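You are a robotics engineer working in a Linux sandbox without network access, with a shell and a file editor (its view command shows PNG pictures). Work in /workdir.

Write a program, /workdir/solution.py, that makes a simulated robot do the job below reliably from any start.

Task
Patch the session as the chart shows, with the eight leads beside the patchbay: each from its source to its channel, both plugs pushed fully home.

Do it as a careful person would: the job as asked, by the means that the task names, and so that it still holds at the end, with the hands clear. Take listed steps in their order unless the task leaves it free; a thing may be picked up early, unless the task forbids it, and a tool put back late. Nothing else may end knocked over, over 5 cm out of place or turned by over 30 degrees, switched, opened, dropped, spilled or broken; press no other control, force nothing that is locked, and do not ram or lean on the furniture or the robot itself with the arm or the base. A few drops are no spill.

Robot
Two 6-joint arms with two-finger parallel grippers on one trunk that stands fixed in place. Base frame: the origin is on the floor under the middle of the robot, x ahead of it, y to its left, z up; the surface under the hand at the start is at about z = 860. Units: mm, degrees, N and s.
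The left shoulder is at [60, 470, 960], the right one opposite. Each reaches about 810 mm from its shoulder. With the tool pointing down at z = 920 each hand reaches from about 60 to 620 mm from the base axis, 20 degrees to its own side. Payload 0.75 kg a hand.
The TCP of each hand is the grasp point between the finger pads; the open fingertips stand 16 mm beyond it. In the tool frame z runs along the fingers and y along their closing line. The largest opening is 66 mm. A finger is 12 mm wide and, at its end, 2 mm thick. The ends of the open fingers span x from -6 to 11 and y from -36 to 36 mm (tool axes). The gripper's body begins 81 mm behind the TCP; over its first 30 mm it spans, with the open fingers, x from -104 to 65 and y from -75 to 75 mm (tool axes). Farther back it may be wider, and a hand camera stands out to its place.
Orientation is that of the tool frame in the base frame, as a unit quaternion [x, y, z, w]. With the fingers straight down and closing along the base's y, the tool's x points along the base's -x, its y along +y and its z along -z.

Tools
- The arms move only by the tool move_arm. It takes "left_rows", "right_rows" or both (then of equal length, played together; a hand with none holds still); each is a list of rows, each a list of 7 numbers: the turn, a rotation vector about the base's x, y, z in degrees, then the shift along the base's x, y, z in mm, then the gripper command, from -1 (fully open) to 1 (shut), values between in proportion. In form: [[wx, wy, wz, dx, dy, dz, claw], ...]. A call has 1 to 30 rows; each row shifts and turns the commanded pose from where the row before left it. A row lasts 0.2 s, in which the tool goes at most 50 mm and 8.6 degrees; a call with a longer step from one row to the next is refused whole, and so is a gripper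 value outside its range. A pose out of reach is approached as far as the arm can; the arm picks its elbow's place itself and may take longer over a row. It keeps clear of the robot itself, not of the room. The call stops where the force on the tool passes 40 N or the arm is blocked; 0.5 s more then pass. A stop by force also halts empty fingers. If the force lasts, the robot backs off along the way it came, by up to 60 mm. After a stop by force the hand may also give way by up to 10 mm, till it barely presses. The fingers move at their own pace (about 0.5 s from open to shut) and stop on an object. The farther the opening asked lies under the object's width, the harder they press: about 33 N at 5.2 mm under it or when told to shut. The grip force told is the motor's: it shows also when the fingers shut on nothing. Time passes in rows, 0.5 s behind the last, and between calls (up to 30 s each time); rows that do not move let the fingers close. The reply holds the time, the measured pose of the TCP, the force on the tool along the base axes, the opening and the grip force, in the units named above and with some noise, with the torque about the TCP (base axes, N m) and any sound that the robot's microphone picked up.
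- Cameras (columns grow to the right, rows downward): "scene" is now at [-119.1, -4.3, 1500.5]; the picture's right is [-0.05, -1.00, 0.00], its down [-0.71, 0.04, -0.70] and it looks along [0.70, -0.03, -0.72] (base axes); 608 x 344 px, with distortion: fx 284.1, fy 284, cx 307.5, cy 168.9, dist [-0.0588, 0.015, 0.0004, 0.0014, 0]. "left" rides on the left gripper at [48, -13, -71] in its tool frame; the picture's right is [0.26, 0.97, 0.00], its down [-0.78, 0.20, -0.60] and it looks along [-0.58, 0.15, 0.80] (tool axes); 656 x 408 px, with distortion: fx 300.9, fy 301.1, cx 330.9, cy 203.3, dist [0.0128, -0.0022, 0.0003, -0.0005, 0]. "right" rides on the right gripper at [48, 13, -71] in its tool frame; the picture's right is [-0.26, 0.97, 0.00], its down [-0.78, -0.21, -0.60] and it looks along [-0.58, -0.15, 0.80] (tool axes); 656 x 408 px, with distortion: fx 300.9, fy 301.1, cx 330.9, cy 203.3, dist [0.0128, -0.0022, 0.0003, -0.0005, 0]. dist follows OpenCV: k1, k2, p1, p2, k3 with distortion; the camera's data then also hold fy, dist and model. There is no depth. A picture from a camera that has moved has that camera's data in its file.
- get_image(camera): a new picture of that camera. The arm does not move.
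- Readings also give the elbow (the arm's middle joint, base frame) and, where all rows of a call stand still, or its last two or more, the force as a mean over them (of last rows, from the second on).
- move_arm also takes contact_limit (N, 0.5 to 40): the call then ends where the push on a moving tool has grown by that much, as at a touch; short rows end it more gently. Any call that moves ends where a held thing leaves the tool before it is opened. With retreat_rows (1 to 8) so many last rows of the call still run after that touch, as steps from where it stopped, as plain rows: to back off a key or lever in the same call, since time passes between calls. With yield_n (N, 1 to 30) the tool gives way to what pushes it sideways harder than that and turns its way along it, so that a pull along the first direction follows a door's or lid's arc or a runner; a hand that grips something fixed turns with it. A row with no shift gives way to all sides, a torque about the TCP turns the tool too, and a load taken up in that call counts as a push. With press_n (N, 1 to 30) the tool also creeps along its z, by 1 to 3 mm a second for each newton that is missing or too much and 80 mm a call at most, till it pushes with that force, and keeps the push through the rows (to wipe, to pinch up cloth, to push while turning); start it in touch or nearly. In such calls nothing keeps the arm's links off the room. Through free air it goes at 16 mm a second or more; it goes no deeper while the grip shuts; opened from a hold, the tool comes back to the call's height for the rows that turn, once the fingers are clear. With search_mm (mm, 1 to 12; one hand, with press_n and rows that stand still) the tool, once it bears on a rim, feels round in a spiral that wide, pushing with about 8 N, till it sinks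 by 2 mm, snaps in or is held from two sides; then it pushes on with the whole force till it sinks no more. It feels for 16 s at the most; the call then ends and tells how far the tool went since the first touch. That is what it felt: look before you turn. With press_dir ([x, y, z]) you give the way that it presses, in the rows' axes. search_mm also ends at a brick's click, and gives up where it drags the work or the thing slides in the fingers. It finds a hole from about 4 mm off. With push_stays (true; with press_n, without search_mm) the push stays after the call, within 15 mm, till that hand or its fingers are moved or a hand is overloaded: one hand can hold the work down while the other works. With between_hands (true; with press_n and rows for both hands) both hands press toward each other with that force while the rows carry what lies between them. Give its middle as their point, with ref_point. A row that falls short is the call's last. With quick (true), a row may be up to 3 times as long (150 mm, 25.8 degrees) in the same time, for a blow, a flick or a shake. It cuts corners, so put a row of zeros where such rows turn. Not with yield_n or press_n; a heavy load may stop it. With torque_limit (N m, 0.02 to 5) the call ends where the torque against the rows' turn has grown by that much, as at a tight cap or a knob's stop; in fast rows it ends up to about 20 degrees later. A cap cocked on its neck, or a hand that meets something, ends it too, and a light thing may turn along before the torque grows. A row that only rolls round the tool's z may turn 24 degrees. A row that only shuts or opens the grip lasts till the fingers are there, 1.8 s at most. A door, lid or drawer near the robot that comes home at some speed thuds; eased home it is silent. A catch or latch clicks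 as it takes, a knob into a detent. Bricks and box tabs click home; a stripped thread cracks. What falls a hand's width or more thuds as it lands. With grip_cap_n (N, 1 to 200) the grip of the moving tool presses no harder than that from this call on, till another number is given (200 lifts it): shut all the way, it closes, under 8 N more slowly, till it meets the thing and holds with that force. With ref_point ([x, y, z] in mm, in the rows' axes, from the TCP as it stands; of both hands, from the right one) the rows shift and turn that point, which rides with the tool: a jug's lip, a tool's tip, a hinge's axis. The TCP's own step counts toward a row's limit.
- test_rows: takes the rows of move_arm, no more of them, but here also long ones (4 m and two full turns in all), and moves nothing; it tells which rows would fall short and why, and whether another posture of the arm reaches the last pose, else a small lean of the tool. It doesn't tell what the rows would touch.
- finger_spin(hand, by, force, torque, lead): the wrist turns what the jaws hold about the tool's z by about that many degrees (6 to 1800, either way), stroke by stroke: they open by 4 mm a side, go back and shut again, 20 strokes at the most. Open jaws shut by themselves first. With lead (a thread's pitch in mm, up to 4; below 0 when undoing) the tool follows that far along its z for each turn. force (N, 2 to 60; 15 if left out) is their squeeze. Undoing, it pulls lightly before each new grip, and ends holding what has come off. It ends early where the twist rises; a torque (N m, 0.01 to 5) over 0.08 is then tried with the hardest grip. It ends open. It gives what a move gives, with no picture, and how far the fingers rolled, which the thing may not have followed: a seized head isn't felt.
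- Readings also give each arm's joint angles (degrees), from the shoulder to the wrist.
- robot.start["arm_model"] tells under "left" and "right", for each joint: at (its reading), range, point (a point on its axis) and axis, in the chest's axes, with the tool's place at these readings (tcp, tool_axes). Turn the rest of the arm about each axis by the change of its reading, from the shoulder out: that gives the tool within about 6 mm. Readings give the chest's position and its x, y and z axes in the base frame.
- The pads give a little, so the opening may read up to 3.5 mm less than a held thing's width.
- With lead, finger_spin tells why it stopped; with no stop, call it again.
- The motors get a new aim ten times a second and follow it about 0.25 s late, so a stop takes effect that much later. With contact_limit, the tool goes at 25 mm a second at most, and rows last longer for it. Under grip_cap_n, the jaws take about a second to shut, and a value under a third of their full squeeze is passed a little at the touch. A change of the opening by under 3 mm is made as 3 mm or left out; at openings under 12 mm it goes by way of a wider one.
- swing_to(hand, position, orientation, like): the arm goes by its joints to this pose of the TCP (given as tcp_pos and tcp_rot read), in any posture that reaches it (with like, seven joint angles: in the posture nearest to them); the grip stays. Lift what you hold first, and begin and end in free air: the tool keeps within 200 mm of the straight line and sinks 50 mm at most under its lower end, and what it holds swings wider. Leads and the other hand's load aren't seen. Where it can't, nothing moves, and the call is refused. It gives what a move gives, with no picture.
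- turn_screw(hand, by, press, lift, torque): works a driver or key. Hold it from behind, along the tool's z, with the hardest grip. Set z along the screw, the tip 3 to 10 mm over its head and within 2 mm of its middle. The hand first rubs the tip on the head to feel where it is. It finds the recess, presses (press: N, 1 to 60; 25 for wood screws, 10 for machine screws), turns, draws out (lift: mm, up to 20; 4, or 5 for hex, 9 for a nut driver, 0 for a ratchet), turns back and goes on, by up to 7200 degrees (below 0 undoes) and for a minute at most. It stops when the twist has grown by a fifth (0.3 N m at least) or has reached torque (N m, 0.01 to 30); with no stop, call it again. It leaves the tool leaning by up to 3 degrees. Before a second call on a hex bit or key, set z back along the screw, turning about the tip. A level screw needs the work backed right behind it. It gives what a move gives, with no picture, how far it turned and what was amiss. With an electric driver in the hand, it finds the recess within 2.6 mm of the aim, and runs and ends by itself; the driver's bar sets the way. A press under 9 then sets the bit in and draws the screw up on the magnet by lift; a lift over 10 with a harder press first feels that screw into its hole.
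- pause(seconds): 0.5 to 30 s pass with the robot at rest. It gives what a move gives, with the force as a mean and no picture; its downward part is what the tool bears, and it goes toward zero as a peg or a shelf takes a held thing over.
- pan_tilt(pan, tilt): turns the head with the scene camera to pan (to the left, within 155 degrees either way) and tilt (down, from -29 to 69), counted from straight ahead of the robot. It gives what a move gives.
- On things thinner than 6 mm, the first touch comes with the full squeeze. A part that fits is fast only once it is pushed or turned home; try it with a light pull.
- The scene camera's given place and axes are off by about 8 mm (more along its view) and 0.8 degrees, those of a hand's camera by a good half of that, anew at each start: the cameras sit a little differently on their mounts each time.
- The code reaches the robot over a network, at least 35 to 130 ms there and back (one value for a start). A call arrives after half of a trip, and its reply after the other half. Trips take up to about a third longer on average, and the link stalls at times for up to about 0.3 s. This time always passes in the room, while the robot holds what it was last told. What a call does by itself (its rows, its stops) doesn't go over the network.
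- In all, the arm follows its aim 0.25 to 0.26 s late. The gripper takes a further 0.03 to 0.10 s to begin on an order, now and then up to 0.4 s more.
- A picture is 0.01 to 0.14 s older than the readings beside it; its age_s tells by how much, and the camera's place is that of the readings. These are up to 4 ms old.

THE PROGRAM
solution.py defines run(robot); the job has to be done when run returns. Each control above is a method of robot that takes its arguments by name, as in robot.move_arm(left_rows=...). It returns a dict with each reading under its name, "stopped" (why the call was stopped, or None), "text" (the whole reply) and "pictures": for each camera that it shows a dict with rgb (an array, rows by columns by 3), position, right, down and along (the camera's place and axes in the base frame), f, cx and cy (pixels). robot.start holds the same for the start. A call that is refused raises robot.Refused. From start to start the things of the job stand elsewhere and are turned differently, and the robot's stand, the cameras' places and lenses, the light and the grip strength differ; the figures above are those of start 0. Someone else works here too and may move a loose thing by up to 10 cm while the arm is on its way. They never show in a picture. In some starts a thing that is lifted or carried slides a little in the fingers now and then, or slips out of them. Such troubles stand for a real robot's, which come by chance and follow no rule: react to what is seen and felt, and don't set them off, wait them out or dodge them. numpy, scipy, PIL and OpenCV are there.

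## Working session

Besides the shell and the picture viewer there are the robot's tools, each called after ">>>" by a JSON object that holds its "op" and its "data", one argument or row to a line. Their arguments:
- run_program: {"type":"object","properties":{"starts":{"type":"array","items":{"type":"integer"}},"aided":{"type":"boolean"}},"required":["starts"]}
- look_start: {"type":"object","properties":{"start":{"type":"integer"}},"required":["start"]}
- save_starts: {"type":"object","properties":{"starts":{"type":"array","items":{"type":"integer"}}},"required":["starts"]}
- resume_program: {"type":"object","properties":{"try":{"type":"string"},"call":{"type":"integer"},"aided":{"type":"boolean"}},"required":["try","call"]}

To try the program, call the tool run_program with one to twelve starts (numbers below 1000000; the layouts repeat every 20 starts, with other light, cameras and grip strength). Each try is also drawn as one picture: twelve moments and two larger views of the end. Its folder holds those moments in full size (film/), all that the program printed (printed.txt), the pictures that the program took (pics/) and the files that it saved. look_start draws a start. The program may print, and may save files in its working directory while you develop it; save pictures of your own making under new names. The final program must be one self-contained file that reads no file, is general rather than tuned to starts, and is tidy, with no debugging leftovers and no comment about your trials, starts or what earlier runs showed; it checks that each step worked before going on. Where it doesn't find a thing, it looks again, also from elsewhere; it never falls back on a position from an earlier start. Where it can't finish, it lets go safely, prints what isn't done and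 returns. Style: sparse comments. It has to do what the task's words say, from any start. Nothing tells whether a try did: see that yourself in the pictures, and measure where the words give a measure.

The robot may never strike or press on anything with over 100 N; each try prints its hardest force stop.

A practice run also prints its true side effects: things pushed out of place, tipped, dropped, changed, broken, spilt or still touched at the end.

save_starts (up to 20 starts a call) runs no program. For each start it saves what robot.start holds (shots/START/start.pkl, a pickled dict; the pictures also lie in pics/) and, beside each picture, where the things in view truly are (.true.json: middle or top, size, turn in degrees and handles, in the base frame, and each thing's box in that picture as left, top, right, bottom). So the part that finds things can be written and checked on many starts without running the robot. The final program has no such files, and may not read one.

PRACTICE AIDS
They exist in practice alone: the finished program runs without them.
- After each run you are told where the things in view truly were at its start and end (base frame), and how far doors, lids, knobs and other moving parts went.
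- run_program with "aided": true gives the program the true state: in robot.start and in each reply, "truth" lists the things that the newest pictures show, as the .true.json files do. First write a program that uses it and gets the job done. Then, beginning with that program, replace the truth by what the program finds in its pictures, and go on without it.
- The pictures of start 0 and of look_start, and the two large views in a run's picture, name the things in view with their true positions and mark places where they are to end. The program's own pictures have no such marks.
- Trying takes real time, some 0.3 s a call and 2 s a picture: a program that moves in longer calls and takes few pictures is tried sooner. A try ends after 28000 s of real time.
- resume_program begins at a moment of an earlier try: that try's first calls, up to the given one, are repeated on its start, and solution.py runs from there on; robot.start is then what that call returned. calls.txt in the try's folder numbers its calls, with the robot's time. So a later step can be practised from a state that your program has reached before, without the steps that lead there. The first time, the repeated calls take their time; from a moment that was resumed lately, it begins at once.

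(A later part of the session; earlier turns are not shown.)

```bash
cd /workdir; cat src/p3_see.py
```

```text
def mount_shift(views, gap):
    """How far the camera truly sits from its given place, from views of the open fingers in the tool's frame."""
    view, pixels = views[0], []
    image = np.log(np.max([v.rgb.max(2) for v in views], 0).astype(np.float32) + 20)
    corners = np.array([[11.0, -gap / 2, 16.0], [11.0, gap / 2, 16.0]])
    cells = np.stack(np.meshgrid(np.arange(-18, 19), np.arange(-18, 19)), -1)
    for corner, side in zip(corners, (-1, 1)):
        at, *rays = view.project(corner + np.array([[0, 0, 0], [-11, 0, 0], [19, side * 16, -61]]))
        wedge = np.ones(cells.shape[:2], np.float32)
        for edge, other in (rays, rays[::-1]):
            normal = unit([at[1] - edge[1], edge[0] - at[0]])
            wedge *= np.clip(0.5 + cells @ normal * np.sign(normal @ (other - at)) / 2, 0, 1)
        u, v = np.round(at).astype(int)
        place, match = peak(cv2.matchTemplate(image[v - 78:v + 79, u - 78:u + 79], -wedge, cv2.TM_CCOEFF_NORMED))
        if match < 0.75:
            return None
        pixels.append(np.array([u, v]) + place[::-1] - 60)
    fit = least_squares(lambda shift: (view.project(corners - shift) - pixels).ravel(), np.zeros(3))
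    return fit.x if np.linalg.norm(fit.fun) < 6 and np.linalg.norm(fit.x) < 25 else None


def white_of(view):
    """The colour cast of a camera, from the brightest of the nearly grey pixels."""
    grey = np.abs(view.chroma).max(2) < 0.35
    light = view.logs.mean(2)
    return np.median(view.chroma[grey & (light >= np.percentile(light[grey], 90))], 0)


# Log ratios red/green and blue/green of each lead's colour, less those of white.
TINTS = {"red": (1.0, -0.12), "orange": (0.59, -0.88), "yellow": (0.16, -1.15), "green": (-0.62, -0.47),
         "blue": (-0.35, 0.58), "purple": (0.41, 0.7), "pink": (0.52, 0.16), "white": (0.0, 0.0)}
# A plug, measured from the middle of its coloured body toward its tip.
TIP, COLLAR, BODY, BOOT = 50.0, 20.3, 14.0, -24.0
SHAFT_RADIUS, RADIUS, BOOT_RADII = 3.0, 7.0, (4.3, 2.8)
Plug = namedtuple("Plug", "middle axis quality", defaults=[1.0])


def tip_of(plug):
    return plug.middle + plug.axis * TIP


def likeness(view, colour):
    """How much each pixel looks like this lead, from 0 to 1."""
    tint = np.float32(TINTS[colour])
    if colour == "white":
        return np.exp(-(view.chroma ** 2).sum(2) / 0.06) * np.clip((view.logs.mean(2) - 4.0) / 0.7, 0, 1)
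    strength = np.clip(view.chroma @ tint / (tint @ tint), 0.85, 1.2 if colour == "pink" else 1.8)
    miss = ((view.chroma - strength[..., None] * tint) ** 2).sum(2)
    return np.exp(-miss / (0.075 * strength ** 2)) * np.clip((view.logs.max(2) - 3.0) / 0.5, 0, 1)


def edge_field(view, blur):
    """Per pixel, a vector of twice the angle of the gradient; its length is 1 on the crest of a clear edge."""
    image = cv2.GaussianBlur(np.dstack([view.logs.mean(2), view.chroma]), (0, 0), blur)
    dx, dy = (cv2.Scharr(image, -1, *order, scale=(blur + 0.8) / 13) for order in ((1, 0), (0, 1)))
    field = np.dstack([(dx * dx - dy * dy).sum(2), (2 * dx * dy).sum(2)])
    crest = cv2.dilate(np.linalg.norm(field, axis=2), np.ones((2 * round(blur) + 3,) * 2))
    return field / (crest + 0.15 ** 2)[..., None]


def plug_outline(from_behind, held):
    """Spots on a plug's edges (along it, across the sight, toward the eye), the way they run, and their weights."""
    def sides(weight, count, first, last):
        return [((along, k * radius, 0), (last[0] - first[0], k * (last[1] - first[1]), 0), weight / count / 2)
                for along, radius in np.linspace(first, last, count) for k in (-1, 1)]

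    def arc(weight, along, radius, angles, near=1):
        return [((along, k * radius * np.sin(a), near * radius * np.cos(a)), (0, k * np.cos(a), -near * np.sin(a)),
                 weight / len(angles) / 2) for a in angles for k in (-1, 1)]

    near = 1 if from_behind else -1
    edges = sides(2.0, 7, (COLLAR + 7, SHAFT_RADIUS), (TIP - 3, SHAFT_RADIUS))
    edges += sides(0.6, 2, (BODY + 2, RADIUS), (COLLAR - 1.5, RADIUS))
    edges += sides(0.8 if held else 2.5, 6, (3 - BODY, RADIUS), (BODY - 2, RADIUS))
    edges += sides(0.8, 3, (BOOT + 1, BOOT_RADII[1] + 0.15), (BOOT + 6, BOOT_RADII[1] + 0.9))
    edges += arc(0.8, TIP + 0.2, 0.8, (0.3,), near) + arc(0.8, COLLAR, RADIUS, (0.65, 0.95), near)
    edges += arc(1.5, BODY, RADIUS, (0.15, 0.5, 0.85)) + arc(0.8, -BODY, RADIUS, (0.75, 1.05), -near)
    edges += arc(1.0, -BODY, BOOT_RADII[0] if from_behind else RADIUS, (0.1, 0.35))
    edges += arc(0.5, BOOT, BOOT_RADII[1], (0.3,))
    spots, ways, weights = (np.float32(part) for part in zip(*edges))
    return np.vstack([spots, spots + 0.5 * unit(ways)]).astype(np.float32), weights / weights.sum()


class PlugMatcher:
    """Scores poses of a plug of one colour against a view. A pose is the middle followed by the axis."""

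    def __init__(self, view, colour, held=False):
        self.view, self.colour, self.held = view, colour, held
        self.like, self.light = likeness(view, colour), view.logs.max(2)
        self.fields = {blur: edge_field(view, blur) for blur in (2.0, 0.7)}
        self.outlines = np.array([plug_outline(behind, held)[0] for behind in (False, True)])
        self.weights = plug_outline(True, held)[1]

    def pixels(self, poses, spots):
        sight, axis = poses[:, :3] - self.view.place, unit(poses[:, 3:])
        side, camera = unit(np.cross(axis, sight)), self.view.axes @ self.view.lens.T
        frames = np.stack([axis, side, np.cross(axis, side)], 1) @ camera
        rays = np.float32(spots) @ np.float32(frames) + np.float32(sight @ camera)[:, None]
        return rays[..., :2] / np.maximum(rays[..., 2:], 1)

    def mean(self, image, poses, alongs, acrosses, radius):
        spots = [(s, a, np.sqrt(max(radius ** 2 - a * a, 0))) for s in alongs for a in acrosses]
        return cv2.remap(image, self.pixels(poses, spots), None, cv2.INTER_LINEAR).mean(1)

    def areas(self, poses):
        """How well the coloured body and the black boot fit, up to 1."""
        length = np.linspace(-11, 11, 5)
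        body = self.mean(self.like, poses, length, (-4.5, 0, 4.5), RADIUS)
        around = self.mean(self.like, poses, length, (-9.5, 9.5), 0) + 0.4 * self.mean(self.like, poses, (-20,), (0,), 3.3)
        if self.colour != "white":
            around += 0.4 * self.mean(self.like, poses, (17.5, 30), (-2, 2), 5)
        darker = (self.mean(self.light, poses, (-8, 8, 17), (-3, 3), RADIUS)
                  - self.mean(self.light, poses, (-19, -22), (0,), 3.3))
        return body * (0.6 + 0.4 * np.clip(darker / 0.7, -1, 1)) - 0.5 * around

    def edges(self, poses, blur=0.7):
        """How well the edges fit, up to 1."""
        behind = np.sum((poses[:, :3] - self.view.place) * poses[:, 3:], 1) > 0
        spots, ahead = np.split(self.pixels(poses, self.outlines[behind.astype(int)]), 2, 1)
        u, v = np.moveaxis(ahead - spots, 2, 0)
        field = cv2.remap(self.fields[blur], np.ascontiguousarray(spots), None, cv2.INTER_LINEAR)
        return (field[..., 0] * (v * v - u * u) - field[..., 1] * 2 * u * v) / (u * u + v * v + 1e-6) @ self.weights

    def fit(self, poses, cost):
        """The best plug found by differential evolution from these poses on; `cost` rates a pose's unlikeliness."""
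        random = np.random.default_rng(0)
        scores = self.areas(poses) - cost(poses)
        poses = poses[np.argsort(-scores)[:200]]
        for blur, rounds in ((2.0, 14), (0.7, 22)):
            def rate(poses):
                return self.edges(poses, blur) + 0.5 * self.areas(poses) - cost(poses)

            scores = rate(poses)
            for _ in range(rounds):
                best = poses[np.argsort(-scores)[random.integers(0, 25, len(poses))]]
                first, second = poses[random.integers(0, len(poses), (2, len(poses)))]
                step = random.uniform(0.1, 0.7, (len(poses), 1))
                trials = poses + random.uniform(0, 1.2, step.shape) * (best - poses) + step * (first - second)
                trials += random.normal(0, blur, poses.shape) * [0.08, 0.08, 0.08, 0.003, 0.003, 0.003]
                trials[:, 3:] = unit(trials[:, 3:])
                rated = rate(trials)
                poses, scores = np.where((rated > scores)[:, None], trials, poses), np.maximum(rated, scores)
        best = poses[[np.argmax(scores)]]
        shaft = 0 if self.colour == "white" else self.mean(self.like, best, (28, 34, 40, 46), (-1, 1), SHAFT_RADIUS)
        quality = self.edges(best) * np.clip(self.areas(best) / 0.4, 0, 1) * np.clip(1.2 - shaft, 0, 1)
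        return Plug(best[0, :3], best[0, 3:], float(quality[0]))


def floor_at(points):
    return np.where(np.all(np.abs(np.asarray(points)[..., :2]) <= BAY_HALF, -1), 0.0, -BAY_HEIGHT)


def height_over_floor(poses):
    """How far the lowest point of each plug is above the desk or the panel."""
    level = np.sqrt(np.clip(1 - poses[:, 5] ** 2, 0, 1))
    points = [(poses[:, :3] + along * poses[:, 3:], radius) for along, radius in
              ((TIP - 1, SHAFT_RADIUS), (COLLAR, RADIUS), (-BODY, RADIUS))]
    return np.min([point[:, 2] - radius * level - floor_at(point) for point, radius in points], 0)


def settled(plug, ray):
    """The plug slid along the line of sight onto the desk or the panel, if it is that close to lying there."""
    axis = unit(plug.axis * [1, 1, 0]) if abs(plug.axis[2]) < 0.08 else plug.axis
    height = height_over_floor(np.r_[plug.middle, axis][None])[0]
    if not -10 < height < 3 or ray[2] > -0.4:
        return plug
    return Plug(plug.middle - ray * height / ray[2], axis, plug.quality)


def loose_plugs(view, colour, around, within):
    """The plugs of a colour that a view shows within some distance of a point, best first."""
    def cost(poses):
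        height = height_over_floor(poses)
        return 0.02 * np.clip(-2 - height, 0, 50) + 0.006 * np.clip(np.abs(height), 0, 12) + 0.3 * np.clip(poses[:, 5] - 0.05, 0, 0.4)

    matcher, random, plugs = PlugMatcher(view, colour), np.random.default_rng(0), []
    solid = cv2.GaussianBlur(cv2.erode(matcher.like, np.ones((7, 7))), (0, 0), 4)
    spots = np.argwhere((solid == cv2.dilate(solid, np.ones((15, 15)))) & (solid > 0.1))
    for row, column in sorted(spots, key=lambda spot: -solid[tuple(spot)])[:30]:
        ray = view.ray((column, row))
        points = view.place + np.arange(55, 500, 2.0)[:, None] * ray
        above = np.logical_and.accumulate(points[:, 2] > floor_at(points) + 1)
        points = points[above & (points[:, 2] < 90) & (np.linalg.norm((points - around)[:, :2], axis=1) < within)]
        if not len(points) or any(np.linalg.norm(np.cross(plug.middle - view.place, ray)) < 13 for plug in plugs):
            continue
        middles = points[-1 - (len(points) * random.random(3000) ** 3).astype(int)] + random.normal(0, 3, (3000, 3))
        axes = unit(random.normal(0, 1, (3000, 3)) * [1, 1, 0.5])
        poses = np.c_[middles, axes]
        if np.max(matcher.areas(poses) - cost(poses)) > 0.3:
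            plug = matcher.fit(poses, cost)
            if plug.quality > 0.25 and all(np.linalg.norm(plug.middle - other.middle) > 10 for other in plugs):
                plugs.append(settled(plug, ray))
    return sorted(plugs, key=lambda plug: -plug.quality)


def standing_plug(view, colour, socket):
    """The plug that stands in a jack, at any depth."""
    def cost(poses):
        foot = poses[:, :3] + poses[:, 3:] * poses[:, 2:3] - socket
        return (0.02 * (np.sum(foot[:, :2] ** 2, 1) / 1.0 ** 2 + np.sum(poses[:, 3:5] ** 2, 1) / 0.05 ** 2)
                + 0.1 * np.clip(COLLAR - 2 - poses[:, 2], 0, None))

    random = np.random.default_rng(0)
    axes = unit(random.normal(0, 0.04, (1500, 3)) - UP)
    middles = socket - axes * random.uniform(COLLAR - 2, TIP, (1500, 1)) + random.normal(0, 1, (1500, 3))
    return PlugMatcher(view, colour).fit(np.c_[middles, axes], cost)


def hand_angle(plug):
    return float(np.degrees(np.arctan2(plug.axis[0], plug.axis[2])))


def held_plug(view, colour, expected, slide, swing):
    """The plug between the fingers, from a view in the tool's frame. It is expected within `slide` mm and `swing` degrees."""
    def cost(poses):
        moved = np.linalg.norm(poses[:, :3] - expected.middle, axis=1) / slide
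        turned = np.degrees(np.linalg.norm(poses[:, 3:] - expected.axis, axis=1)) / swing
        return 0.02 * ((poses[:, 1] / 0.7) ** 2 + (poses[:, 4] / 0.03) ** 2) + 0.04 * np.log1p(moved ** 2 + turned ** 2)

    random = np.random.default_rng(0)
    angles = np.radians(hand_angle(expected) + random.normal(0, 2 * swing + 5, 4000))
    middles = expected.middle * [1, 0, 1] + random.normal(0, 1, (4000, 3)) * [slide + 3, 0.4, slide + 3]
    return PlugMatcher(view, colour, held=True).fit(np.c_[middles, np.sin(angles), 0 * angles, np.cos(angles)], cost)


def cord_beside(view, socket, colours):
    """A cord that lies on the panel close to a jack: how clearly it shows, the way to it and its distance.

    One that hangs in the air looks too wide to count."""
    best = (0.0, EX, 0.0)
    for colour in colours:
        like = likeness(view, colour)
        for way in (about_z(angle) @ EX for angle in range(0, 180, 10)):
            points = grid(socket + UP * 2, way, np.cross(UP, way), 13, 12, 0.5)
            radius, along = np.linalg.norm((points - socket)[..., :2], axis=2), np.abs(np.arange(-24, 25)) / 2
            counts = view.shows(view.project(points)) & (radius > 9 if colour == "white" else along <= 6)
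            across = (view.sample(like, points) * counts).sum(1) / np.maximum(counts.sum(1), 10)
            flanks = np.maximum(np.maximum(across[:-16], across[16:]), across[1:-15] + across[15:-1] - 0.5)
            ridge = np.convolve(across, np.ones(5) / 5, "same")[8:-8] - flanks
            offset = (np.argmax(ridge) - 18) / 2
            if ridge.max() > best[0]:
                best = (float(ridge.max()), way * (1 if offset >= 0 else -1), abs(offset))
    return best
```

```bash
cd /workdir; cat src/p4_hand.py src/p5_job.py
```

```text
SLACK = np.radians([0.29, 0.6, 0.4, 0.12, 0.1, 0.2])
COMPLIANCE = np.radians([0.4, 0.28, 0.217, 1.0, 0.53, 1.8])
FLEX = np.radians(0.35)
OPEN, TUG = 66.0, -10.5


class Trouble(Exception):
    """A step did not work and has to be taken again."""


def tool_axes(axis, closing, angle):
    """Axes of a tool that holds a plug at `angle` degrees to its fingers, the tip on the camera's side."""
    cos, sin, normal = np.cos(np.radians(angle)), np.sin(np.radians(angle)), np.cross(axis, closing)
    return np.array([axis * sin - normal * cos, closing, axis * cos + normal * sin]).T


def upright(bearing, lean=0.0):
    """Axes of a tool that points down, its camera toward `bearing`, leaning away from the camera by `lean`."""
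    return tool_axes(-UP, about_z(bearing) @ -EY, lean)


def wound(anchor, place, axes):
    """By how many degrees a cord, which leaves the fingers away from the camera, goes round them to get to a jack."""
    return wrap(heading(anchor - place) - heading(axes[:, 1]) + 90)


class Hand:
    """One arm, moved in the patchbay's frame. A Kalman filter keeps track of what its readings are off by."""

    def __init__(self, robot, name):
        start = robot.start
        self.robot, self.name, self.side = robot, name, 1 if name == "left" else -1
        self.chain = Chain(start["arm_model"][name], np.array(start["chest position"]), start["chest axes"])
        self.slack, self.claw = np.zeros(6), -1.0
        self.held, self.heard, self.barred = None, "", set()
        self.anchor, self.wound = None, 0.0
        self.read(start)
        self.mount = View(start["pictures"][name]).within(*self.chain.forward(self.joints)[:2])
        self.mount_shift, self.white, self.aim = np.zeros(3), np.array([0.09, -0.1]), self.joints
        self.expect_bay([380.0, 0.0, 910.0], 0.0)

    def expect_bay(self, origin, yaw):
        """State: the patchbay's origin and heading, then the lasting and the passing offsets of the joints."""
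        self.state = np.r_[origin, np.radians([yaw, 0, 1.0, -1.3, 0, 0, 0]), np.zeros(6)]
        self.doubt = np.diag(np.r_[10, 10, 4, np.radians([1.5, 1.5, 1.0, 1.2, 2.5, 2.5, 2.5]), np.full(6, FLEX)] ** 2)

    def read(self, reply):
        place, axes = reply[self.name + "_tcp_pos"], Rotation.from_quat(reply[self.name + "_tcp_rot"]).as_matrix()
        self.joints = self.chain.solve(place, axes, np.radians(reply[self.name + "_joint angles"])[JOINTS])[0]
        self.gap, self.force = reply[self.name + "_finger_gap"], np.array(reply[self.name + "_contact_force"])

    def frame(self):
        return self.state[:3], turn(UP * self.state[3]), self.state[4:10] + self.state[10:]

    def pose(self, joints=None):
        origin, frame, offsets = self.frame()
        place, axes, _ = self.chain.forward((self.joints if joints is None else joints) + offsets)
        return frame.T @ (place - origin), frame.T @ axes

    def joints_for(self, place, axes, seed=None):
        """Joint angles that bring the tool to a pose, or None where it is out of reach."""
        origin, frame, offsets = self.frame()
        joints = self.chain.reach(origin + frame @ place, frame @ axes, None if seed is None else seed + offsets)
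        return None if joints is None else joints - offsets

    def shoulder(self):
        origin, frame, _ = self.frame()
        return frame.T @ (self.chain.points[1] - origin)

    def inward(self, place):
        """Bearing from a place to the shoulder."""
        return heading(self.shoulder() - place)

    def within_reach(self, place, axes):
        """The pose, with the tool raised away from the shoulder as far as is needed to reach it."""
        hinge = unit(np.cross(UP, self.shoulder() - place))
        for angle in np.radians(np.arange(0, 100, 4)):
            if self.joints_for(place, turn(hinge * angle) @ axes) is not None:
                return place, turn(hinge * angle) @ axes
        raise Trouble("a place is out of reach")

    def path(self, poses, pace):
        """Joint angles row by row: straight lines between the poses, turning as the joints would."""
        path = [self.joints]
        for place, axes in poses:
            first, last = path[-1], self.joints_for(place, axes)
            if last is None:
                raise Trouble("a place is out of reach")
            begin = self.pose(first)[0]
            turns = [self.pose(first + (last - first) * share)[1] for share in np.linspace(0, 1, 7)]
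            swing = 6 * max(np.degrees(np.linalg.norm(turn_of(b @ a.T))) for a, b in zip(turns, turns[1:]))
            count = int(max(np.linalg.norm(place - begin) / pace, swing / 7.5)) + 1
            for share in np.arange(1, count + 1) / count:
                blend = first + (last - first) * share
                straight = self.joints_for(begin + (place - begin) * share, self.pose(blend)[1], blend)
                path.append(blend if straight is None else straight)
        return path

    def hold(self, plug, anchor):
        """Notes a plug that has been taken up, and the jack in which the other end of its lead stands, if any."""
        self.held, self.anchor, self.barred = plug, anchor, set()
        self.wound = 0.0 if anchor is None else wound(anchor, *self.pose())

    def winding_to(self, target, swings):
        """For each swing of the hand at a jack, how far the cord ends wound round it, and how far the way there leads
        round the lead's other plug: on the far side of it, if the cord would otherwise wind too far."""
        sweep = wrap(heading(target - self.anchor) - heading(self.pose()[0] - self.anchor))
        path = self.path([self.within_reach(target + UP * 115, upright(self.inward(target), 28))], 100)
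        coils = self.wound + sweep - wrap(np.diff([heading(self.pose(joints)[1][:, 1]) for joints in path])).sum() - swings
        laps = 360 * np.sign(coils) * (np.abs(coils) > 195)
        return coils - laps, sweep - laps

    def go(self, *poses, gap=None, pace=40.0, push=0.0, touching=False, **options):
        """Moves through the poses. Each joint is aimed ahead by its friction and by its share of a downward push."""
        path, rows = self.path(poses, pace), []
        note("path", self, path)  #DEV
        self.claw = self.claw if gap is None else 1 - 2 * gap / OPEN
        if self.held and self.anchor is not None:
            self.wound += wrap(np.diff([wound(self.anchor, *self.pose(joints)) for joints in path])).sum()
        place, axes, _ = self.chain.forward(self.aim if touching else self.joints + self.slack)
        for before, joints in zip(path, path[1:]):
            self.slack = np.clip(self.slack + 15 * (joints - before), -SLACK, SLACK)
            self.aim = joints + self.slack - COMPLIANCE * self.chain.forward(joints)[2][2] * push / 1000
            next_place, next_axes, _ = self.chain.forward(self.aim)
            row = np.r_[np.degrees(turn_of(next_axes @ axes.T)), next_place - place]
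            parts = int(max(np.linalg.norm(row[:3]) / 8.55, np.linalg.norm(row[3:]) / 49.5)) + 1
            rows += [row / parts] * parts
            place, axes = next_place, next_axes
        for first in range(0, len(rows), 30):
            reply = self.play(rows[first:first + 30], **options)
            if reply["stopped"]:
                raise Trouble("the arm was stopped")

    def settle(self, place, axes, matter=(1, 1, 1)):
        """A last short move, repeated where the joints' friction leaves the tool off along the axes that matter."""
        for _ in range(3):
            self.go((place, axes), pace=14)
            if np.linalg.norm((self.pose()[0] - place) * matter) < 2.5 or self.force[2] > 12:
                return

    def withdraw(self):
        """Backs the open fingers out from among the cords. If a loop hangs on them, they go down and turn out of it."""
        place, axes = self.pose()
        way = -axes[:, 2] if axes[2, 2] < -0.7 else UP
        low, high = (place + way * max((height - place[2]) / way[2], 5) for height in (72, 125))
        for swing in np.array([0, 70, -70, 110]) * (1 if self.wound > 0 else -1):
            spin = about_z(swing)
            turned = (low, low + spin @ (high - low), low + spin @ (high - low) + UP * 25)
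            with suppress(Trouble):
                if swing:
                    self.go(self.within_reach(low, self.pose()[1]), self.within_reach(low, spin @ axes), gap=16, pace=30)
                self.go(*[self.within_reach(point, spin @ axes) for point in turned], pace=30)
                if self.force[2] > TUG:
                    return
            note("log", "SNAG", swing)  #DEV

    def rise(self, height):
        """Backs out along the fingers and goes up to a height, unless the tool is there already."""
        if not self.held and floor_at(self.pose()[0]) == 0 and self.pose()[0][2] < 100:
            self.withdraw()
        place, axes = self.pose()
        if place[2] < height - 10:
            back = place + (UP if self.held else -axes[:, 2]) * min(25, height - place[2])
            self.go(self.within_reach(back, axes), self.within_reach(np.r_[back[:2], height], axes))

    def over_cords(self, place, axes):
        """Poses on the way to another that keep the empty hand above the cords on the panel."""
        here, here_axes = self.pose()
        over = [abs(end[1]) < BAY_HALF[1] + 15 for end in (here, place)]
        if not any(over) and here[1] * place[1] > 0 or np.linalg.norm((here - place)[:2]) < 30:
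            return []
        return [self.within_reach(np.r_[end[:2], 150], turned) for end, turned, needed in
                ((here, here_axes, over[0] or not over[1]), (place, axes, over[1] or not over[0])) if needed and end[2] < 135]

    def over_panel(self, place, axes):
        """Poses on the way to another that keep a held plug above those in the panel, if the way leads across it."""
        here, here_axes = self.pose()
        if not floor_at(np.linspace(here, place, 12)).max() == 0:
            return []
        return [self.within_reach(np.r_[end[:2], 115], turned) for end, turned in ((here, here_axes), (place, axes))]

    def play(self, rows, **options):
        rows = [[*map(float, row), self.claw] for row in rows]
        try:
            reply = self.robot.move_arm(**{self.name + "_rows": rows}, **options)
        except self.robot.Refused as refusal:
            raise Trouble("a move was refused") from refusal
        self.take_in(reply)
        if reply["stopped"]:
            self.slack, self.aim = np.zeros(6), self.joints
        return reply

    def take_in(self, reply):
        before = self.joints
        self.read(reply)
        self.heard += str(reply.get("heard") or "")
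        keep = np.exp(-0.03 - np.linalg.norm(self.joints - before) / 0.7)
        decay = np.r_[np.ones(10), np.full(6, keep)]
        self.state = self.state * decay
        self.doubt = self.doubt * np.outer(decay, decay) + np.diag((1 - decay ** 2) * FLEX ** 2)

    def grip(self, gap, **options):
        self.claw = 1 - 2 * gap / OPEN
        return self.play([np.zeros(6)], **options)

    def holds(self):
        return 9.5 < self.gap < 15.5

    def tip(self):
        place, axes = self.pose()
        return place + axes @ tip_of(self.held)

    def camera(self, view):
        place, axes = self.pose()
        return view.at(place + axes @ (self.mount.place + self.mount_shift), axes @ self.mount.axes)

    def snap(self):
        reply = self.robot.get_image(camera=self.name)
        self.heard += str(reply.get("heard") or "")
        view = View(reply["pictures"][self.name], self.white)
        axes = view.axes @ self.mount.axes.T
        self.joints = self.chain.solve(view.place - axes @ self.mount.place, axes, self.joints)[0]
        return self.camera(view)

    def look(self, anew=False):
        """A new view in the patchbay's frame, corrected by the panel where it shows. The patchbay may have been jogged."""
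        view = self.snap()
        _, frame, offsets = self.frame()
        jacobian = self.chain.forward(self.joints + offsets)[2]
        shifts, turns = frame.T @ jacobian[:3], frame.T @ jacobian[3:]
        by_joint = np.vstack([shifts + np.cross(turns.T, view.place - self.pose()[0]).T, turns])
        by_state = np.c_[np.vstack([-frame.T, np.zeros((3, 3))]), -np.r_[np.cross(UP, view.place), UP], by_joint, by_joint]
        state, prior, self.marks = self.state, self.doubt, 0
        for jog, needed in ((0.02, 3), (1.0, 10)):
            loosened = prior + np.diag(np.r_[6, 6, 0, 0.025, np.zeros(12)] * jog) ** 2
            doubt = by_state @ loosened @ by_state.T + np.diag([0.01] * 3 + [1e-6] * 3)
            reach = float(np.clip(round(3 * np.sqrt(np.diag(doubt) @ [1, 1, 0, 2e4, 2e4, 0])), 5, 16))
            fit = register_anew(view, doubt) if anew else register(view, doubt, np.zeros(6), reach)
            if fit and fit[2] >= max(needed, 1.5 * self.marks + 2):
                nudge, left, self.marks, missed = fit
                gain = loosened @ by_state.T @ np.linalg.inv(doubt)
                self.state, self.doubt = state + gain @ nudge, loosened - gain @ (doubt - left) @ gain.T
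                note("log", "   look jogged", fit[2:]) if jog == 1 else None  #DEV
                if self.marks > 0.4 * missed:
                    break
        note("look", self, view, self.camera(view), reach, self.marks and (0, 0, self.marks, missed))  #DEV
        return self.camera(view)


CHART = {"red": (1, 3), "blue": (2, 1), "yellow": (3, 5), "green": (4, 2),
         "orange": (5, 7), "white": (6, 4), "purple": (7, 8), "pink": (8, 6)}
JACKS = list(product(("source", "channel"), range(1, 9)))
# Where a plug's middle lies in the tool's frame when the fingers hold its body, or bear on it from behind.
PAD, BEYOND = np.array([5.5, 0.0, 9.0]), np.array([16.8, 0.0, 28.8])
GRIP_ANGLE, PARKED_DEPTH, HOME_DEPTH, SEATED_HEIGHT, DOUBTED = 28.0, 17.0, TIP - COLLAR, 19.5, 0.5
SPAN, SURE, ANGLES = 200.0, 0.43, (6.0, 38.0)


def gripped(angle, middle=np.array([4.0, 0.0, 10.0])):
    return Plug(middle, np.array([np.sin(np.radians(angle)), 0.0, np.cos(np.radians(angle))]))


def poised(held, bearing, tip):
    """The tool's pose that holds a plug upright with its tip at a point."""
    axes = upright(bearing, hand_angle(held))
    return tip - axes @ tip_of(held), axes


def wall_spots():
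    """Places on the patchbay's front and cheeks, each with the bearing from which a plug is set against it."""
    spots = [(-BAY_HALF[0], y, 0) for y in range(-133, 134, 38)]
    for side in (1, -1):
        spots += [(x, side * BAY_HALF[1], -side * bearing) for x, bearing in ((0, 90), (-30, 90), (-54, 110))]
        spots += [(-BAY_HALF[0], side * 159, side * 20)]
    return spots


def pivoting(held, point, bearing, lean, goal):
    """Poses that swing a held plug to `goal` degrees from the fingers, its tip pressed against a wall at a point."""
    ahead, poses = about_z(bearing) @ EX, []
    for share in np.linspace(0, 1, 8):
        now = lean * (1 - share ** 2)
        axes, plug = upright(bearing, now), gripped(now + (hand_angle(held) - lean) * (1 - share) + goal * share, held.middle)
        poses.append((point + ahead * (4 - 5 * share) - axes @ (tip_of(plug) - plug.axis * SHAFT_RADIUS), axes))
    return poses


def hand_points(gap):
    """Points on the fingers, the camera and the body of the gripper, in the tool's frame."""
    finger = ((16, 0, 11, 2), (4, -5, 15, 5), (-8, -8, 18, 8), (-20, -10, 22, 11), (-32, -12, 26, 14),
              (-45, -15, 30, 16), (-63, -20, 28, 22))
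    points = [(x, k * (gap / 2 + out * share), z)
              for z, back, front, out in finger for x in (back, front) for k in (-1, 1) for share in (0, 1)]
    points += [(x, y, z) for x, z in ((45, -60), (55, -59), (64, -58), (71, -67), (78, -77)) for y in range(-33, 34, 11)]
    points += product((-35, 35), (-42 - gap / 2, 42 + gap / 2), (-81,))
    points += product((-104, -70), (-25, 25), (-105, -135))
    return np.array(points + list(product((-45, 45), (-45, 45), (-200,))), float)


def outside_rod(points, first, last, radius):
    share = np.clip((points - first) @ (last - first) / np.sum((last - first) ** 2), 0, 1)
    return np.linalg.norm(points - first - share[..., None] * (last - first), axis=-1) - radius


def outside_fixtures(points, back):
    """Distance from the patchbay's sides, the chart behind it and the things at the back; floors may be touched."""
    x, y, z = np.moveaxis(points, -1, 0)
    bay = np.max([np.abs(x) - BAY_HALF[0], np.abs(y) - BAY_HALF[1], np.where(z > -1.5, z + 8, z)], 0)
    chart = np.max([0.3 * (z + BAY_HEIGHT) - 0.95 * (x - 85), y - 250, -200 - y, z - 250], 0)
    return np.min([bay, chart, np.maximum(back - x, z - 45), z + BAY_HEIGHT + 10], 0)


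def goals_of(colour):
    return list(zip(("source", "channel"), CHART[colour]))


def winding(way):
    """By how many degrees a cord winds round the hand while its plugs, one after the other, go from jack to jack."""
    (first, one), (second, other) = way
    return sum(abs(wrap(heading(jack(*fixed) - jack(*end)) - heading(jack(*fixed) - jack(*start))))
               for start, end, fixed in ((first, one, second), (second, other, one)))


def route(colour, side, seated, reach, barred=()):
    """The cheapest way for a lead that lies on one side: its cost and, plug by plug, the first jack and the goal.

    A plug that one hand can't bring to its goal is stood loosely in a free jack, from where it is taken on.
    The first plug stays near its own side, so that the second isn't dragged onto the panel."""
    standing, goals = [key for key in seated if seated[key] == colour], goals_of(colour)
    free = [key for key in JACKS if key not in seated and side in reach[key]]
    spots = {key: jack(*key) for key in JACKS}
    crowd = {key: sum(abs(key[1] - other[1]) + (key[0] != other[0]) <= 1 for other in seated) for key in JACKS}

    def stops(index, goal):
        options = []
        for key in standing[index:index + 1] or free:
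            drag = np.interp(side * spots[key][1], (-95, -57, -19, 19, 57, 133), (12, 8, 2.5, 0.9, 0.1, 0)) * (index == 0)
            if index == len(standing) and key in barred:
                continue
            if key == goal:
                options.append((drag, key))
            elif key not in goals and reach[key] & reach[goal]:
                way = abs(spots[key][1] - spots[goal][1]) / 400
                options.append((drag + 1.5 + way + 0.25 * crowd[key] + 0.3 * (key[0] == "source"), key))
        return sorted(options)[:6]

    ways = []
    for one, other in (goals, goals[::-1]):
        for (cost, first), (more, second) in product(stops(0, one), stops(1, other)):
            strain = max(np.linalg.norm(spots[first] - spots[second]) - SPAN, 0)
            if first != second and strain < 37:
                way = [(first, one), (second, other)]
                beyond = 0.8 * ((first[0], second[0]) == ("channel", "source"))
                ways.append((cost + more + beyond + strain / 4 + min(winding(way), winding(way[::-1])) / 120, way))
    return min(ways, default=(50, None))


def working_order(places, reach):
    """The order of the leads, given by their distances to the left: inner ones first, unless free jacks would run out."""
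    @lru_cache(None)
    def best(left):
        seated = {key: colour for colour in places if colour not in left for key in goals_of(colour)}
        options = []
        for colour in left:
            between = sum(0 < places[other] / places[colour] < 1 for other in left)
            cost, rest = best(tuple(other for other in left if other != colour))
            options.append((cost + 4 * between + route(colour, np.sign(places[colour]), seated, reach)[0], (colour,) + rest))
        return min(options, default=(0, ()))

    return best(tuple(places))[1]
```

```bash
cd /workdir; sed -n 1,330p src/p6_job.py
```

```text
class Job:
    def __init__(self, robot):
        self.robot = robot
        self.hands = {1: Hand(robot, "left"), -1: Hand(robot, "right")}
        self.loose = {colour: [] for colour in CHART}
        self.seated, self.proud, self.reach, self.sides = {}, {}, {}, {}
        self.bay, self.setbacks = None, 0

    def standing(self, colour):
        return [key for key in self.seated if self.seated[key] == colour]

    def done(self, colour):
        return all(self.seated.get(key) == colour and not self.proud[key] for key in goals_of(colour))

    def anchor(self, colour, but=None):
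        return next((jack(*key) for key in self.standing(colour) if key != but), None)

    def disturb(self, colour, but=None, more=()):
        """From here on, the places of the lead's loose plugs are mere guesses."""
        places = [*more, *(plug.middle for plug in self.loose[colour] if plug is not but)]
        self.loose[colour] = [Plug(np.r_[place[:2], floor_at(place) + RADIUS], -EX, 0.0) for place in places]

    def clearance(self, place, axes, gap, but=None):
        """Distance of the hand from what it could hit, for one pose or many. The fingertips may slide along a wall."""
        points = place[..., None, :] + hand_points(gap) @ np.swapaxes(axes, -1, -2)
        rods = [(jack(*key), jack(*key) + UP * (height + self.proud[key]), radius)
                for key in self.seated if key is not but for height, radius in ((28, RADIUS), (42, 4))]
        for plug in sum(self.loose.values(), []):
            if plug is not but and np.linalg.norm(place - plug.middle, axis=-1).min() < 120:
                rods += [(plug.middle - 10 * plug.axis, plug.middle + 15 * plug.axis, RADIUS), (plug.middle, tip_of(plug), 2)]
        back = max(200, but.middle[0] + 80) if isinstance(but, Plug) else 200
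        rooms = np.min([outside_fixtures(points, back)] + [outside_rod(points, *rod) for rod in rods], 0)
        return (rooms + np.interp(hand_points(gap)[:, 2], (-30, 4), (0, 6))).min(-1)

    def liked(self):
        """A turn of the hand that differs from try to try, so that what failed isn't just repeated."""
        return (0, 30, -30)[self.setbacks % 3]

    def nearest_hand(self, spot):
        return min(self.hands.values(), key=lambda hand: np.linalg.norm(hand.shoulder() - spot) - hand.side * spot[1])

    def use(self, hand):
        """Takes the other hand out of the way."""
        other = self.hands[-hand.side]
        if other.side * other.pose()[0][1] < 290:
            self.rest(other)
        return hand

    def rest(self, hand):
        hand.rise(150)
        hand.go(hand.within_reach(np.array([-50, hand.side * 350, 170]), upright(hand.side * 140)), pace=48)

    def scene(self):
        return View(self.robot.get_image(camera="scene")["pictures"]["scene"])

    def bay_has_moved(self):
        view, (origin, yaw, _) = self.scene(), self.bay
        note("log", "bay", *find_bay(view), find_bay(view, origin, [yaw], (6, 6))[2])  #DEV
        return find_bay(view)[2] > max(find_bay(view, origin, [yaw], (6, 6))[2] + 0.12, 0.45)

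    def look(self, hand):
        view = hand.look()
        if hand.marks < 6 and self.bay_has_moved():
            raise Trouble("the patchbay has moved")
        return view

    def set_out(self):
        """Finds the patchbay, sets each hand's readings right by it, and looks for the leads."""
        for hand in self.hands.values():
            hand.rise(150)
            hand.go((hand.shoulder() + about_z(-15 * hand.side) @ [210, 0, 150], upright(180)), gap=OPEN)
        for pan in (25, -25, 0, 0):
            self.bay = find_bay(self.scene())
            note("log", "bay", *self.bay)  #DEV
            if self.bay[2] > 0.45:
                break
            self.robot.pan_tilt(pan=pan, tilt=48)
        else:
            raise Trouble("the patchbay is not to be seen")
        self.loose = {colour: [] for colour in CHART}
        for hand in self.hands.values():
            hand.expect_bay(*self.bay[:2])
            self.calibrate(hand)
            for distance in (275, 430):
                self.survey(hand, np.array([10, hand.side * distance, -43]), CHART)
        self.reach = {key: {side for side, hand in self.hands.items() if self.stance(hand, key, gripped(GRIP_ANGLE - 2), swings=np.zeros(1)) is not None}
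                      for key in JACKS}
        for colour, plugs in sorted(self.loose.items(), key=lambda item: not item[1]):
            emptier = -1 if sum(np.sign(list(self.sides.values()))) > 0 else 1
            self.sides[colour] = np.mean([plug.middle[1] for plug in plugs]) if plugs else self.sides.get(colour, 400 * emptier)

    def calibrate(self, hand):
        views = [hand.snap()]
        for bearing in (180, 150, 210):
            hand.go(hand.within_reach(np.array([-30, hand.side * 300, 140]), upright(bearing, -15)))
            views.append(hand.snap())
            shift = mount_shift([view.at(hand.mount.place, hand.mount.axes) for view in views], hand.gap)
            note("log", "mount", shift)  #DEV
            if shift is not None:
                hand.mount_shift = shift
                break
        for distance, height, bearing in ((160, 135, 80), (130, 170, 100), (190, 150, 60)):
            hand.go(hand.within_reach(np.array([-20, hand.side * distance, height]), upright(hand.side * bearing, -10)))
            view = hand.look(anew=True)
            if hand.marks:
                hand.white = hand.white + white_of(view)
                return
        raise Trouble("a hand's camera doesn't find the patchbay")

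    def survey(self, hand, spot, colours, bearing=180):
        options = []
        for swing, lean in product(range(-120, 121, 30), (-15, 5)):
            axes = upright(bearing + swing, lean)
            place = spot - axes @ [-24, 0, 150]
            options.append((abs(swing - self.liked()) / 30 + (lean > 0) + max(25 - self.clearance(place, axes, OPEN), 0), place, axes))
        for _, place, axes in sorted(options, key=lambda option: option[0]):
            if hand.joints_for(place, axes) is not None:
                hand.go(*hand.over_cords(place, axes), (place, axes), gap=OPEN, pace=48)
                return self.sight(hand.look(), colours, spot, 230)
        return []

    def sight(self, view, colours, around, within):
        """Notes the loose plugs that a view shows, and returns them."""
        def is_standing(plug, colour):
            ray = unit(plug.middle - view.place)
            return any(outside_rod(plug.middle, jack(*key), jack(*key) + UP * TIP, 10) < 0 or self.seated[key] == colour
                       and np.linalg.norm(np.cross(self.expected(key).middle - view.place, ray)) < 13 for key in self.seated)

        def confirmed(plug, colour):
            alike = [old.quality for old in self.loose[colour] if np.linalg.norm(plug.middle - old.middle) < 14 and plug.axis @ old.axis > 0.9]
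            return plug._replace(quality=max([plug.quality] + alike))

        seen = []
        for colour in colours:
            fresh = [confirmed(plug, colour) for plug in loose_plugs(view, colour, around, within)]
            fresh = [plug for plug in fresh if plug.quality > SURE and not is_standing(plug, colour)]
            note("plugs", view, colour, fresh)  #DEV
            old = [plug for plug in self.loose[colour]
                   if all(np.linalg.norm(plug.middle - new.middle) > 18 for new in fresh)]
            self.loose[colour] = (fresh + old)[:2 - len(self.standing(colour))]
            seen += [plug for plug in self.loose[colour] if any(plug is new for new in fresh)]
        return seen

    def find(self, colour):
        """The loose plugs of a lead, the one to be taken first ahead. Where it has been handled, they are looked for anew."""
        known, standing = self.loose[colour], self.standing(colour)
        if sum(plug.quality > SURE for plug in known) < 2:
            guess = max((plug.middle for plug in known), key=lambda middle: abs(middle[1]), default=np.array([0, self.sides[colour], -43]))
            for key in standing:
                away = (guess - jack(*key)) * [1, 1, 0]
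                guess = guess - unit(away + 1e-6) * max(np.linalg.norm(away) - 210, 0)
            spots = [np.array([x, y, RADIUS + floor_at([x, y])]) for x in (-60, 100) for y in range(-480, 481, 120) if x < 0 or abs(y) > 200]
            spots = [spot for spot in spots if all(np.linalg.norm(spot - jack(*key)) < 280 for key in standing)]
            spots = [guess] + sorted(spots, key=lambda spot: np.linalg.norm(spot - guess))
            for spot in spots[:3] if standing else spots:
                hand = self.use(self.nearest_hand(spot))
                if self.survey(hand, spot, [colour], hand.side * 120):
                    break
            self.loose[colour] = [plug for plug in self.loose[colour] if plug.quality > SURE]
        cramped = any(abs(plug.middle[1]) < 240 for plug in self.loose[colour])
        return sorted(self.loose[colour], key=lambda plug: abs(plug.middle[1]), reverse=not cramped)

    def grasp(self, hand, plug):
        """The tool's pose and opening for a loose plug, chosen to keep clear of what is around it, or None."""
        level, options = unit(np.cross(plug.axis + 1e-3 * EX, UP)), []
        level = unit(np.cross(np.cross(plug.axis, level), plug.axis))
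        for angle, roll, skew in product((28, 40, 55, 65, 73, 81, 90, 100, 108), range(-180, 180, 10), (0, -12, 12)):
            axes = tool_axes(plug.axis, turn(plug.axis * np.radians(roll)) @ level, angle)
            slant = np.degrees(np.arccos(np.clip(-axes[2, 2], -1, 1)))
            if slant < 50:
                cost = 0.06 * angle + 1.5 * (angle > 30) + (slant / 25) ** 2 + 4 * abs(axes[2, 1]) + 0.2 * abs(skew)
                options.append((cost, axes @ about_z(skew)))
        if not options:
            return None
        costs, axes = (np.array(part) for part in zip(*options))
        costs, choices = costs + min(self.setbacks, 3) * np.sin(axes[:, :2, 0] @ about_z(100 * self.setbacks)[0, :2] * 3), []
        for gap in (30, 22):
            corners = plug.middle + (hand_points(gap)[:8] - PAD) @ axes.swapaxes(1, 2)
            short = np.clip((floor_at(plug.middle) - corners[..., 2]).max(1), 0, None) / -axes[:, 2, 2]
            places = plug.middle - axes @ PAD - axes[..., 2] * short[:, None]
            room = np.min([self.clearance(places - axes[..., 2] * back, axes, gap, plug) for back in (0, 12, 30, 55)], 0)
            total = costs + 0.3 * (30 - gap) + np.clip(10 - room, 0, None) + 0.5 * short + 3 * np.clip(short - 4, 0, None)
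            choices += [choice for choice in zip(total, room, places, axes, [gap] * len(axes)) if choice[1] > -0.7 * self.setbacks]
        for cost, room, place, axes, gap in sorted(choices, key=lambda choice: choice[0])[:300]:
            if all(hand.joints_for(place - axes[:, 2] * back, axes) is not None for back in (0, 30, 55)):
                note("log", "grasp", cost, room, gap, np.degrees(np.arccos(np.clip([axes[:, 2] @ plug.axis, -axes[2, 2]], -1, 1))))  #DEV
                return place, axes, gap
        return None

    def pick(self, hand, colour, plug, grasp):
        for _ in range(2):
            place, axes, gap = grasp
            hover = hand.within_reach(place - axes[:, 2] * 55 + axes[:, 0] * 20 * (axes[:, 0] @ plug.axis) ** 2, axes)
            wide = next((wide for wide in (OPEN, 50) if self.clearance(*hover, wide, plug) > 8), 36)
            above = hand.within_reach(np.r_[hover[0][:2], max(hover[0][2] + 40, 85)], axes)
            hand.go(*hand.over_cords(*above), above, hover, gap=wide)
            seen = self.sight(hand.look(), [colour], plug.middle, 70)
            if not seen:
                self.disturb(colour)
                raise Trouble("a plug is not where it was")
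            before, plug = plug, min(seen, key=lambda other: np.linalg.norm(other.middle - plug.middle))
            grasp = self.grasp(hand, plug)
            if grasp is None:
                raise Trouble("a plug can't be gripped where it lies")
            if np.linalg.norm(plug.middle - before.middle) < 25 and np.linalg.norm(turn_of(grasp[1] @ axes.T)) < 0.45:
                break
        place, axes, gap = grasp
        self.disturb(colour, but=plug)
        hand.go(*[(place - axes[:, 2] * back, axes) for back in (50, 42, 28, 22, 14)], gap=gap, pace=14)
        hand.settle(place - UP, axes, matter=(1, 1, 0))
        hand.grip(0)
        self.take_up(hand, plug, 40 if floor_at(plug.middle) else 85, self.anchor(colour))
        for _ in range(2):
            if hand.force[2] < TUG - 1.5:
                note("log", "CAUGHT")  #DEV
                hand.go(hand.within_reach(hand.pose()[0] + [15, 10 * hand.side, 28], axes), pace=15)
        self.inspect(hand, colour, 4, 8)

    def take_up(self, hand, plug, height, anchor):
        place, axes = hand.pose()
        note("log", "picked at", axes.T @ (plug.middle - place))  #DEV
        if not hand.holds():
            raise Trouble("the fingers missed the plug")
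        way = -plug.axis if plug.axis[2] < -0.95 else unit(UP - axes[:, 2])
        hand.go(*[hand.within_reach(place + way * rise, axes) for rise in (20, max(40, height - place[2]))], touching=True, pace=25)
        hand.hold(Plug(axes.T @ (plug.middle - place) * [1, 0, 1], unit(axes.T @ plug.axis * [1, 0, 1])), anchor)

    def inspect(self, hand, colour, slide, swing):
        """Measures anew how the plug sits in the fingers, if need be with the hand turned aside. Returns the view."""
        for aside in (25, -50, 25):
            if not hand.holds():
                raise Trouble("the plug has slipped out")
            seen = hand.look()
            view = seen.within(*hand.pose())
            held = held_plug(view, colour, hand.held, slide, swing)
            sure = held.quality > (0.2 if np.linalg.norm(tip_of(held) - tip_of(hand.held)) < 1.5 * slide else 0.33)
            if held.quality < 0.4:
                other = max((held_plug(view, colour, gripped(angle), 7, 20) for angle in (-20, 20, 60, 100)), key=lambda plug: plug.quality)
                if other.quality > max(held.quality + 0.04, 0.33):
                    held, sure = other, True
            note("held", hand, view, colour, held)  #DEV
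            if sure:
                hand.held = held
                return seen
            place, axes = hand.pose()
            hand.go(hand.within_reach(place + UP * 12, about_z(aside) @ axes))
        self.lay_down(hand, colour)
        raise Trouble("the plug can't be seen in the fingers")

    def lay_down(self, hand, colour):
        """Puts the held plug on the desk beside the patchbay, or before it where the cord is too short for that."""
        spot, axes = np.array([-10, hand.side * 235]), upright(hand.side * 120, -10)
        for key in self.standing(colour):
            if np.linalg.norm(spot - jack(*key)[:2]) > SPAN + 20:
                spot, axes = np.array([-100, jack(*key)[1] + hand.side * 100]), upright(hand.side * 90)
        place = np.r_[spot, 7 - BAY_HEIGHT + max(-(axes @ tip_of(hand.held))[2], 15)]
        hand.rise(110)
        hand.go(hand.within_reach(np.r_[spot, 110], axes), hand.within_reach(place, axes))
        hand.grip(24, grip_cap_n=200)
        hand.held = None
        self.disturb(colour, more=[place])
        hand.rise(70)

    def straighten(self, hand, colour, key, goal):
        """Swings the plug toward the line of the fingers, by its tip against a side of the patchbay. Tells whether it could."""
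        held, anchors, options = hand.held, [jack(*key) + UP * 50 for key in self.standing(colour)], []
        leans = {max(hand_angle(held) + dip - 90, 0): dip for dip in (0, 10, 20, 30)}
        for (x, y, bearing), z, lean in product(wall_spots(), (-32, -22), leans):
            poses = pivoting(held, np.array([x, y, z]), bearing, lean, goal)
            place, axes = poses[0]
            room = self.clearance(*map(np.array, zip(*poses)), 12).min()
            boot = place + axes @ (held.middle + held.axis * (BOOT - 12))
            stretch = max((np.linalg.norm(boot - anchor) for anchor in anchors), default=0)
            cost = ((30 - leans[lean]) / 12) ** 2 + 0.6 * max(7 - room, 0) + 0.08 * (z + 32) + 0.5 * (bearing % 90 > 0)
            cost += np.linalg.norm(place - hand.pose()[0]) / 100 + np.linalg.norm(place - jack(*key)) / 200
            cost += max(stretch - 220, 0) / 8 if anchors else 2 * (abs(bearing) < 45)
            if room > -1 and stretch < 250:
                options.append((cost, room, leans[lean], poses, about_z(bearing) @ -EX))
        for cost, room, dip, poses, out in sorted(options, key=lambda option: option[0]):
            (place, axes), (last, last_axes) = poses[0], poses[-1]
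            before = [(place + out * 22 + UP * 60, axes), (place + out * 20 + UP * 10, axes), (place + out * 18, axes)]
            after = [(last, last_axes), (last, last_axes), (last + out * 12 + UP * 5, last_axes), (last + out * 14 + UP * 45, last_axes)]
            if all(hand.joints_for(*pose) is not None for pose in before[:1] + poses[::3] + after[-1:]):
                break
        else:
            return False
        note("log", "pivot", cost, room, dip, place + axes @ tip_of(held), goal)  #DEV
        hand.go(*hand.over_panel(*before[0]), *before)
        hand.go(*poses, pace=10, grip_cap_n=10)
        hand.held = gripped(goal + 7, held.middle)
        hand.go(*after, touching=True, pace=25, grip_cap_n=200)
        self.inspect(hand, colour, 4, 12)
        return True

    def stance(self, hand, key, held, anchor=None, swings=np.arange(-60, 61, 10)):
        """The bearing from which the hand holds a plug upright in a jack, clear of the plugs around it, or None."""
        target, coils, sweeps = jack(*key), 0 * swings, 0 * swings
        bearings = hand.inward(target) + swings
        if anchor is not None:
            coils = wound(anchor, target, upright(hand.inward(target))) - swings
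            coils, sweeps = hand.winding_to(target, swings) if hand.held else (wrap(coils), sweeps)
        rooms = np.array([self.clearance(*poised(held, bearing, target - UP * HOME_DEPTH), 24, key) for bearing in bearings])
        costs = 0.05 * np.abs(swings - self.liked()) + np.clip(10 - rooms, 0, None)
        costs += 0.07 * np.clip(np.abs(coils) - 125, 0, None) + 0.01 * np.abs(sweeps)
        for bearing in bearings[np.argsort(costs)]:
            if all(hand.joints_for(*poised(held, bearing, target + UP * z)) is not None for z in (25, -36)):
                return bearing
        return None

    def detour(self, hand, colour, target, bearing):
        """Points on the way to a jack that keep the cord from falling behind the patchbay or winding round the hand."""
        here = hand.pose()[0]
        if hand.anchor is None:
            trails = any(plug.middle[0] > -20 for plug in self.loose[colour])
            return [np.array([-120, hand.side * 205, 0])] * bool(trails and hand.side * here[1] > 160)
        first, sweep = heading(here - hand.anchor), hand.winding_to(target, bearing - hand.inward(target))[1]
        note("log", "wound", hand.wound, *hand.winding_to(target, bearing - hand.inward(target)), "swing", bearing - hand.inward(target))  #DEV
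        shares = np.linspace(0, 1, int(abs(sweep) / 75) + 2)[1:-1] if abs(sweep) > 130 else []
        return [hand.anchor + about_z(first + sweep * share) @ EX * 58 for share in shares]

    def carry(self, hand, colour, target, bearing):
        """Takes the held plug to just over a jack, no higher than the plugs on the way ask."""
        here, way = hand.tip(), self.detour(hand, colour, target, bearing)
        crowded = any(outside_rod(jack(*key), here * [1, 1, 0], target * [1, 1, 0] + 1e-3, 55) < 0 for key in self.seated)
        high = bool(crowded and np.linalg.norm((here - target)[:2]) > 15 or way and self.seated)
        place, axes = hand.pose()
        height = 75 if high else 25
        poses = [(place + UP * (height - 10 - here[2]), axes)] * bool(here[2] < height - 15)
```

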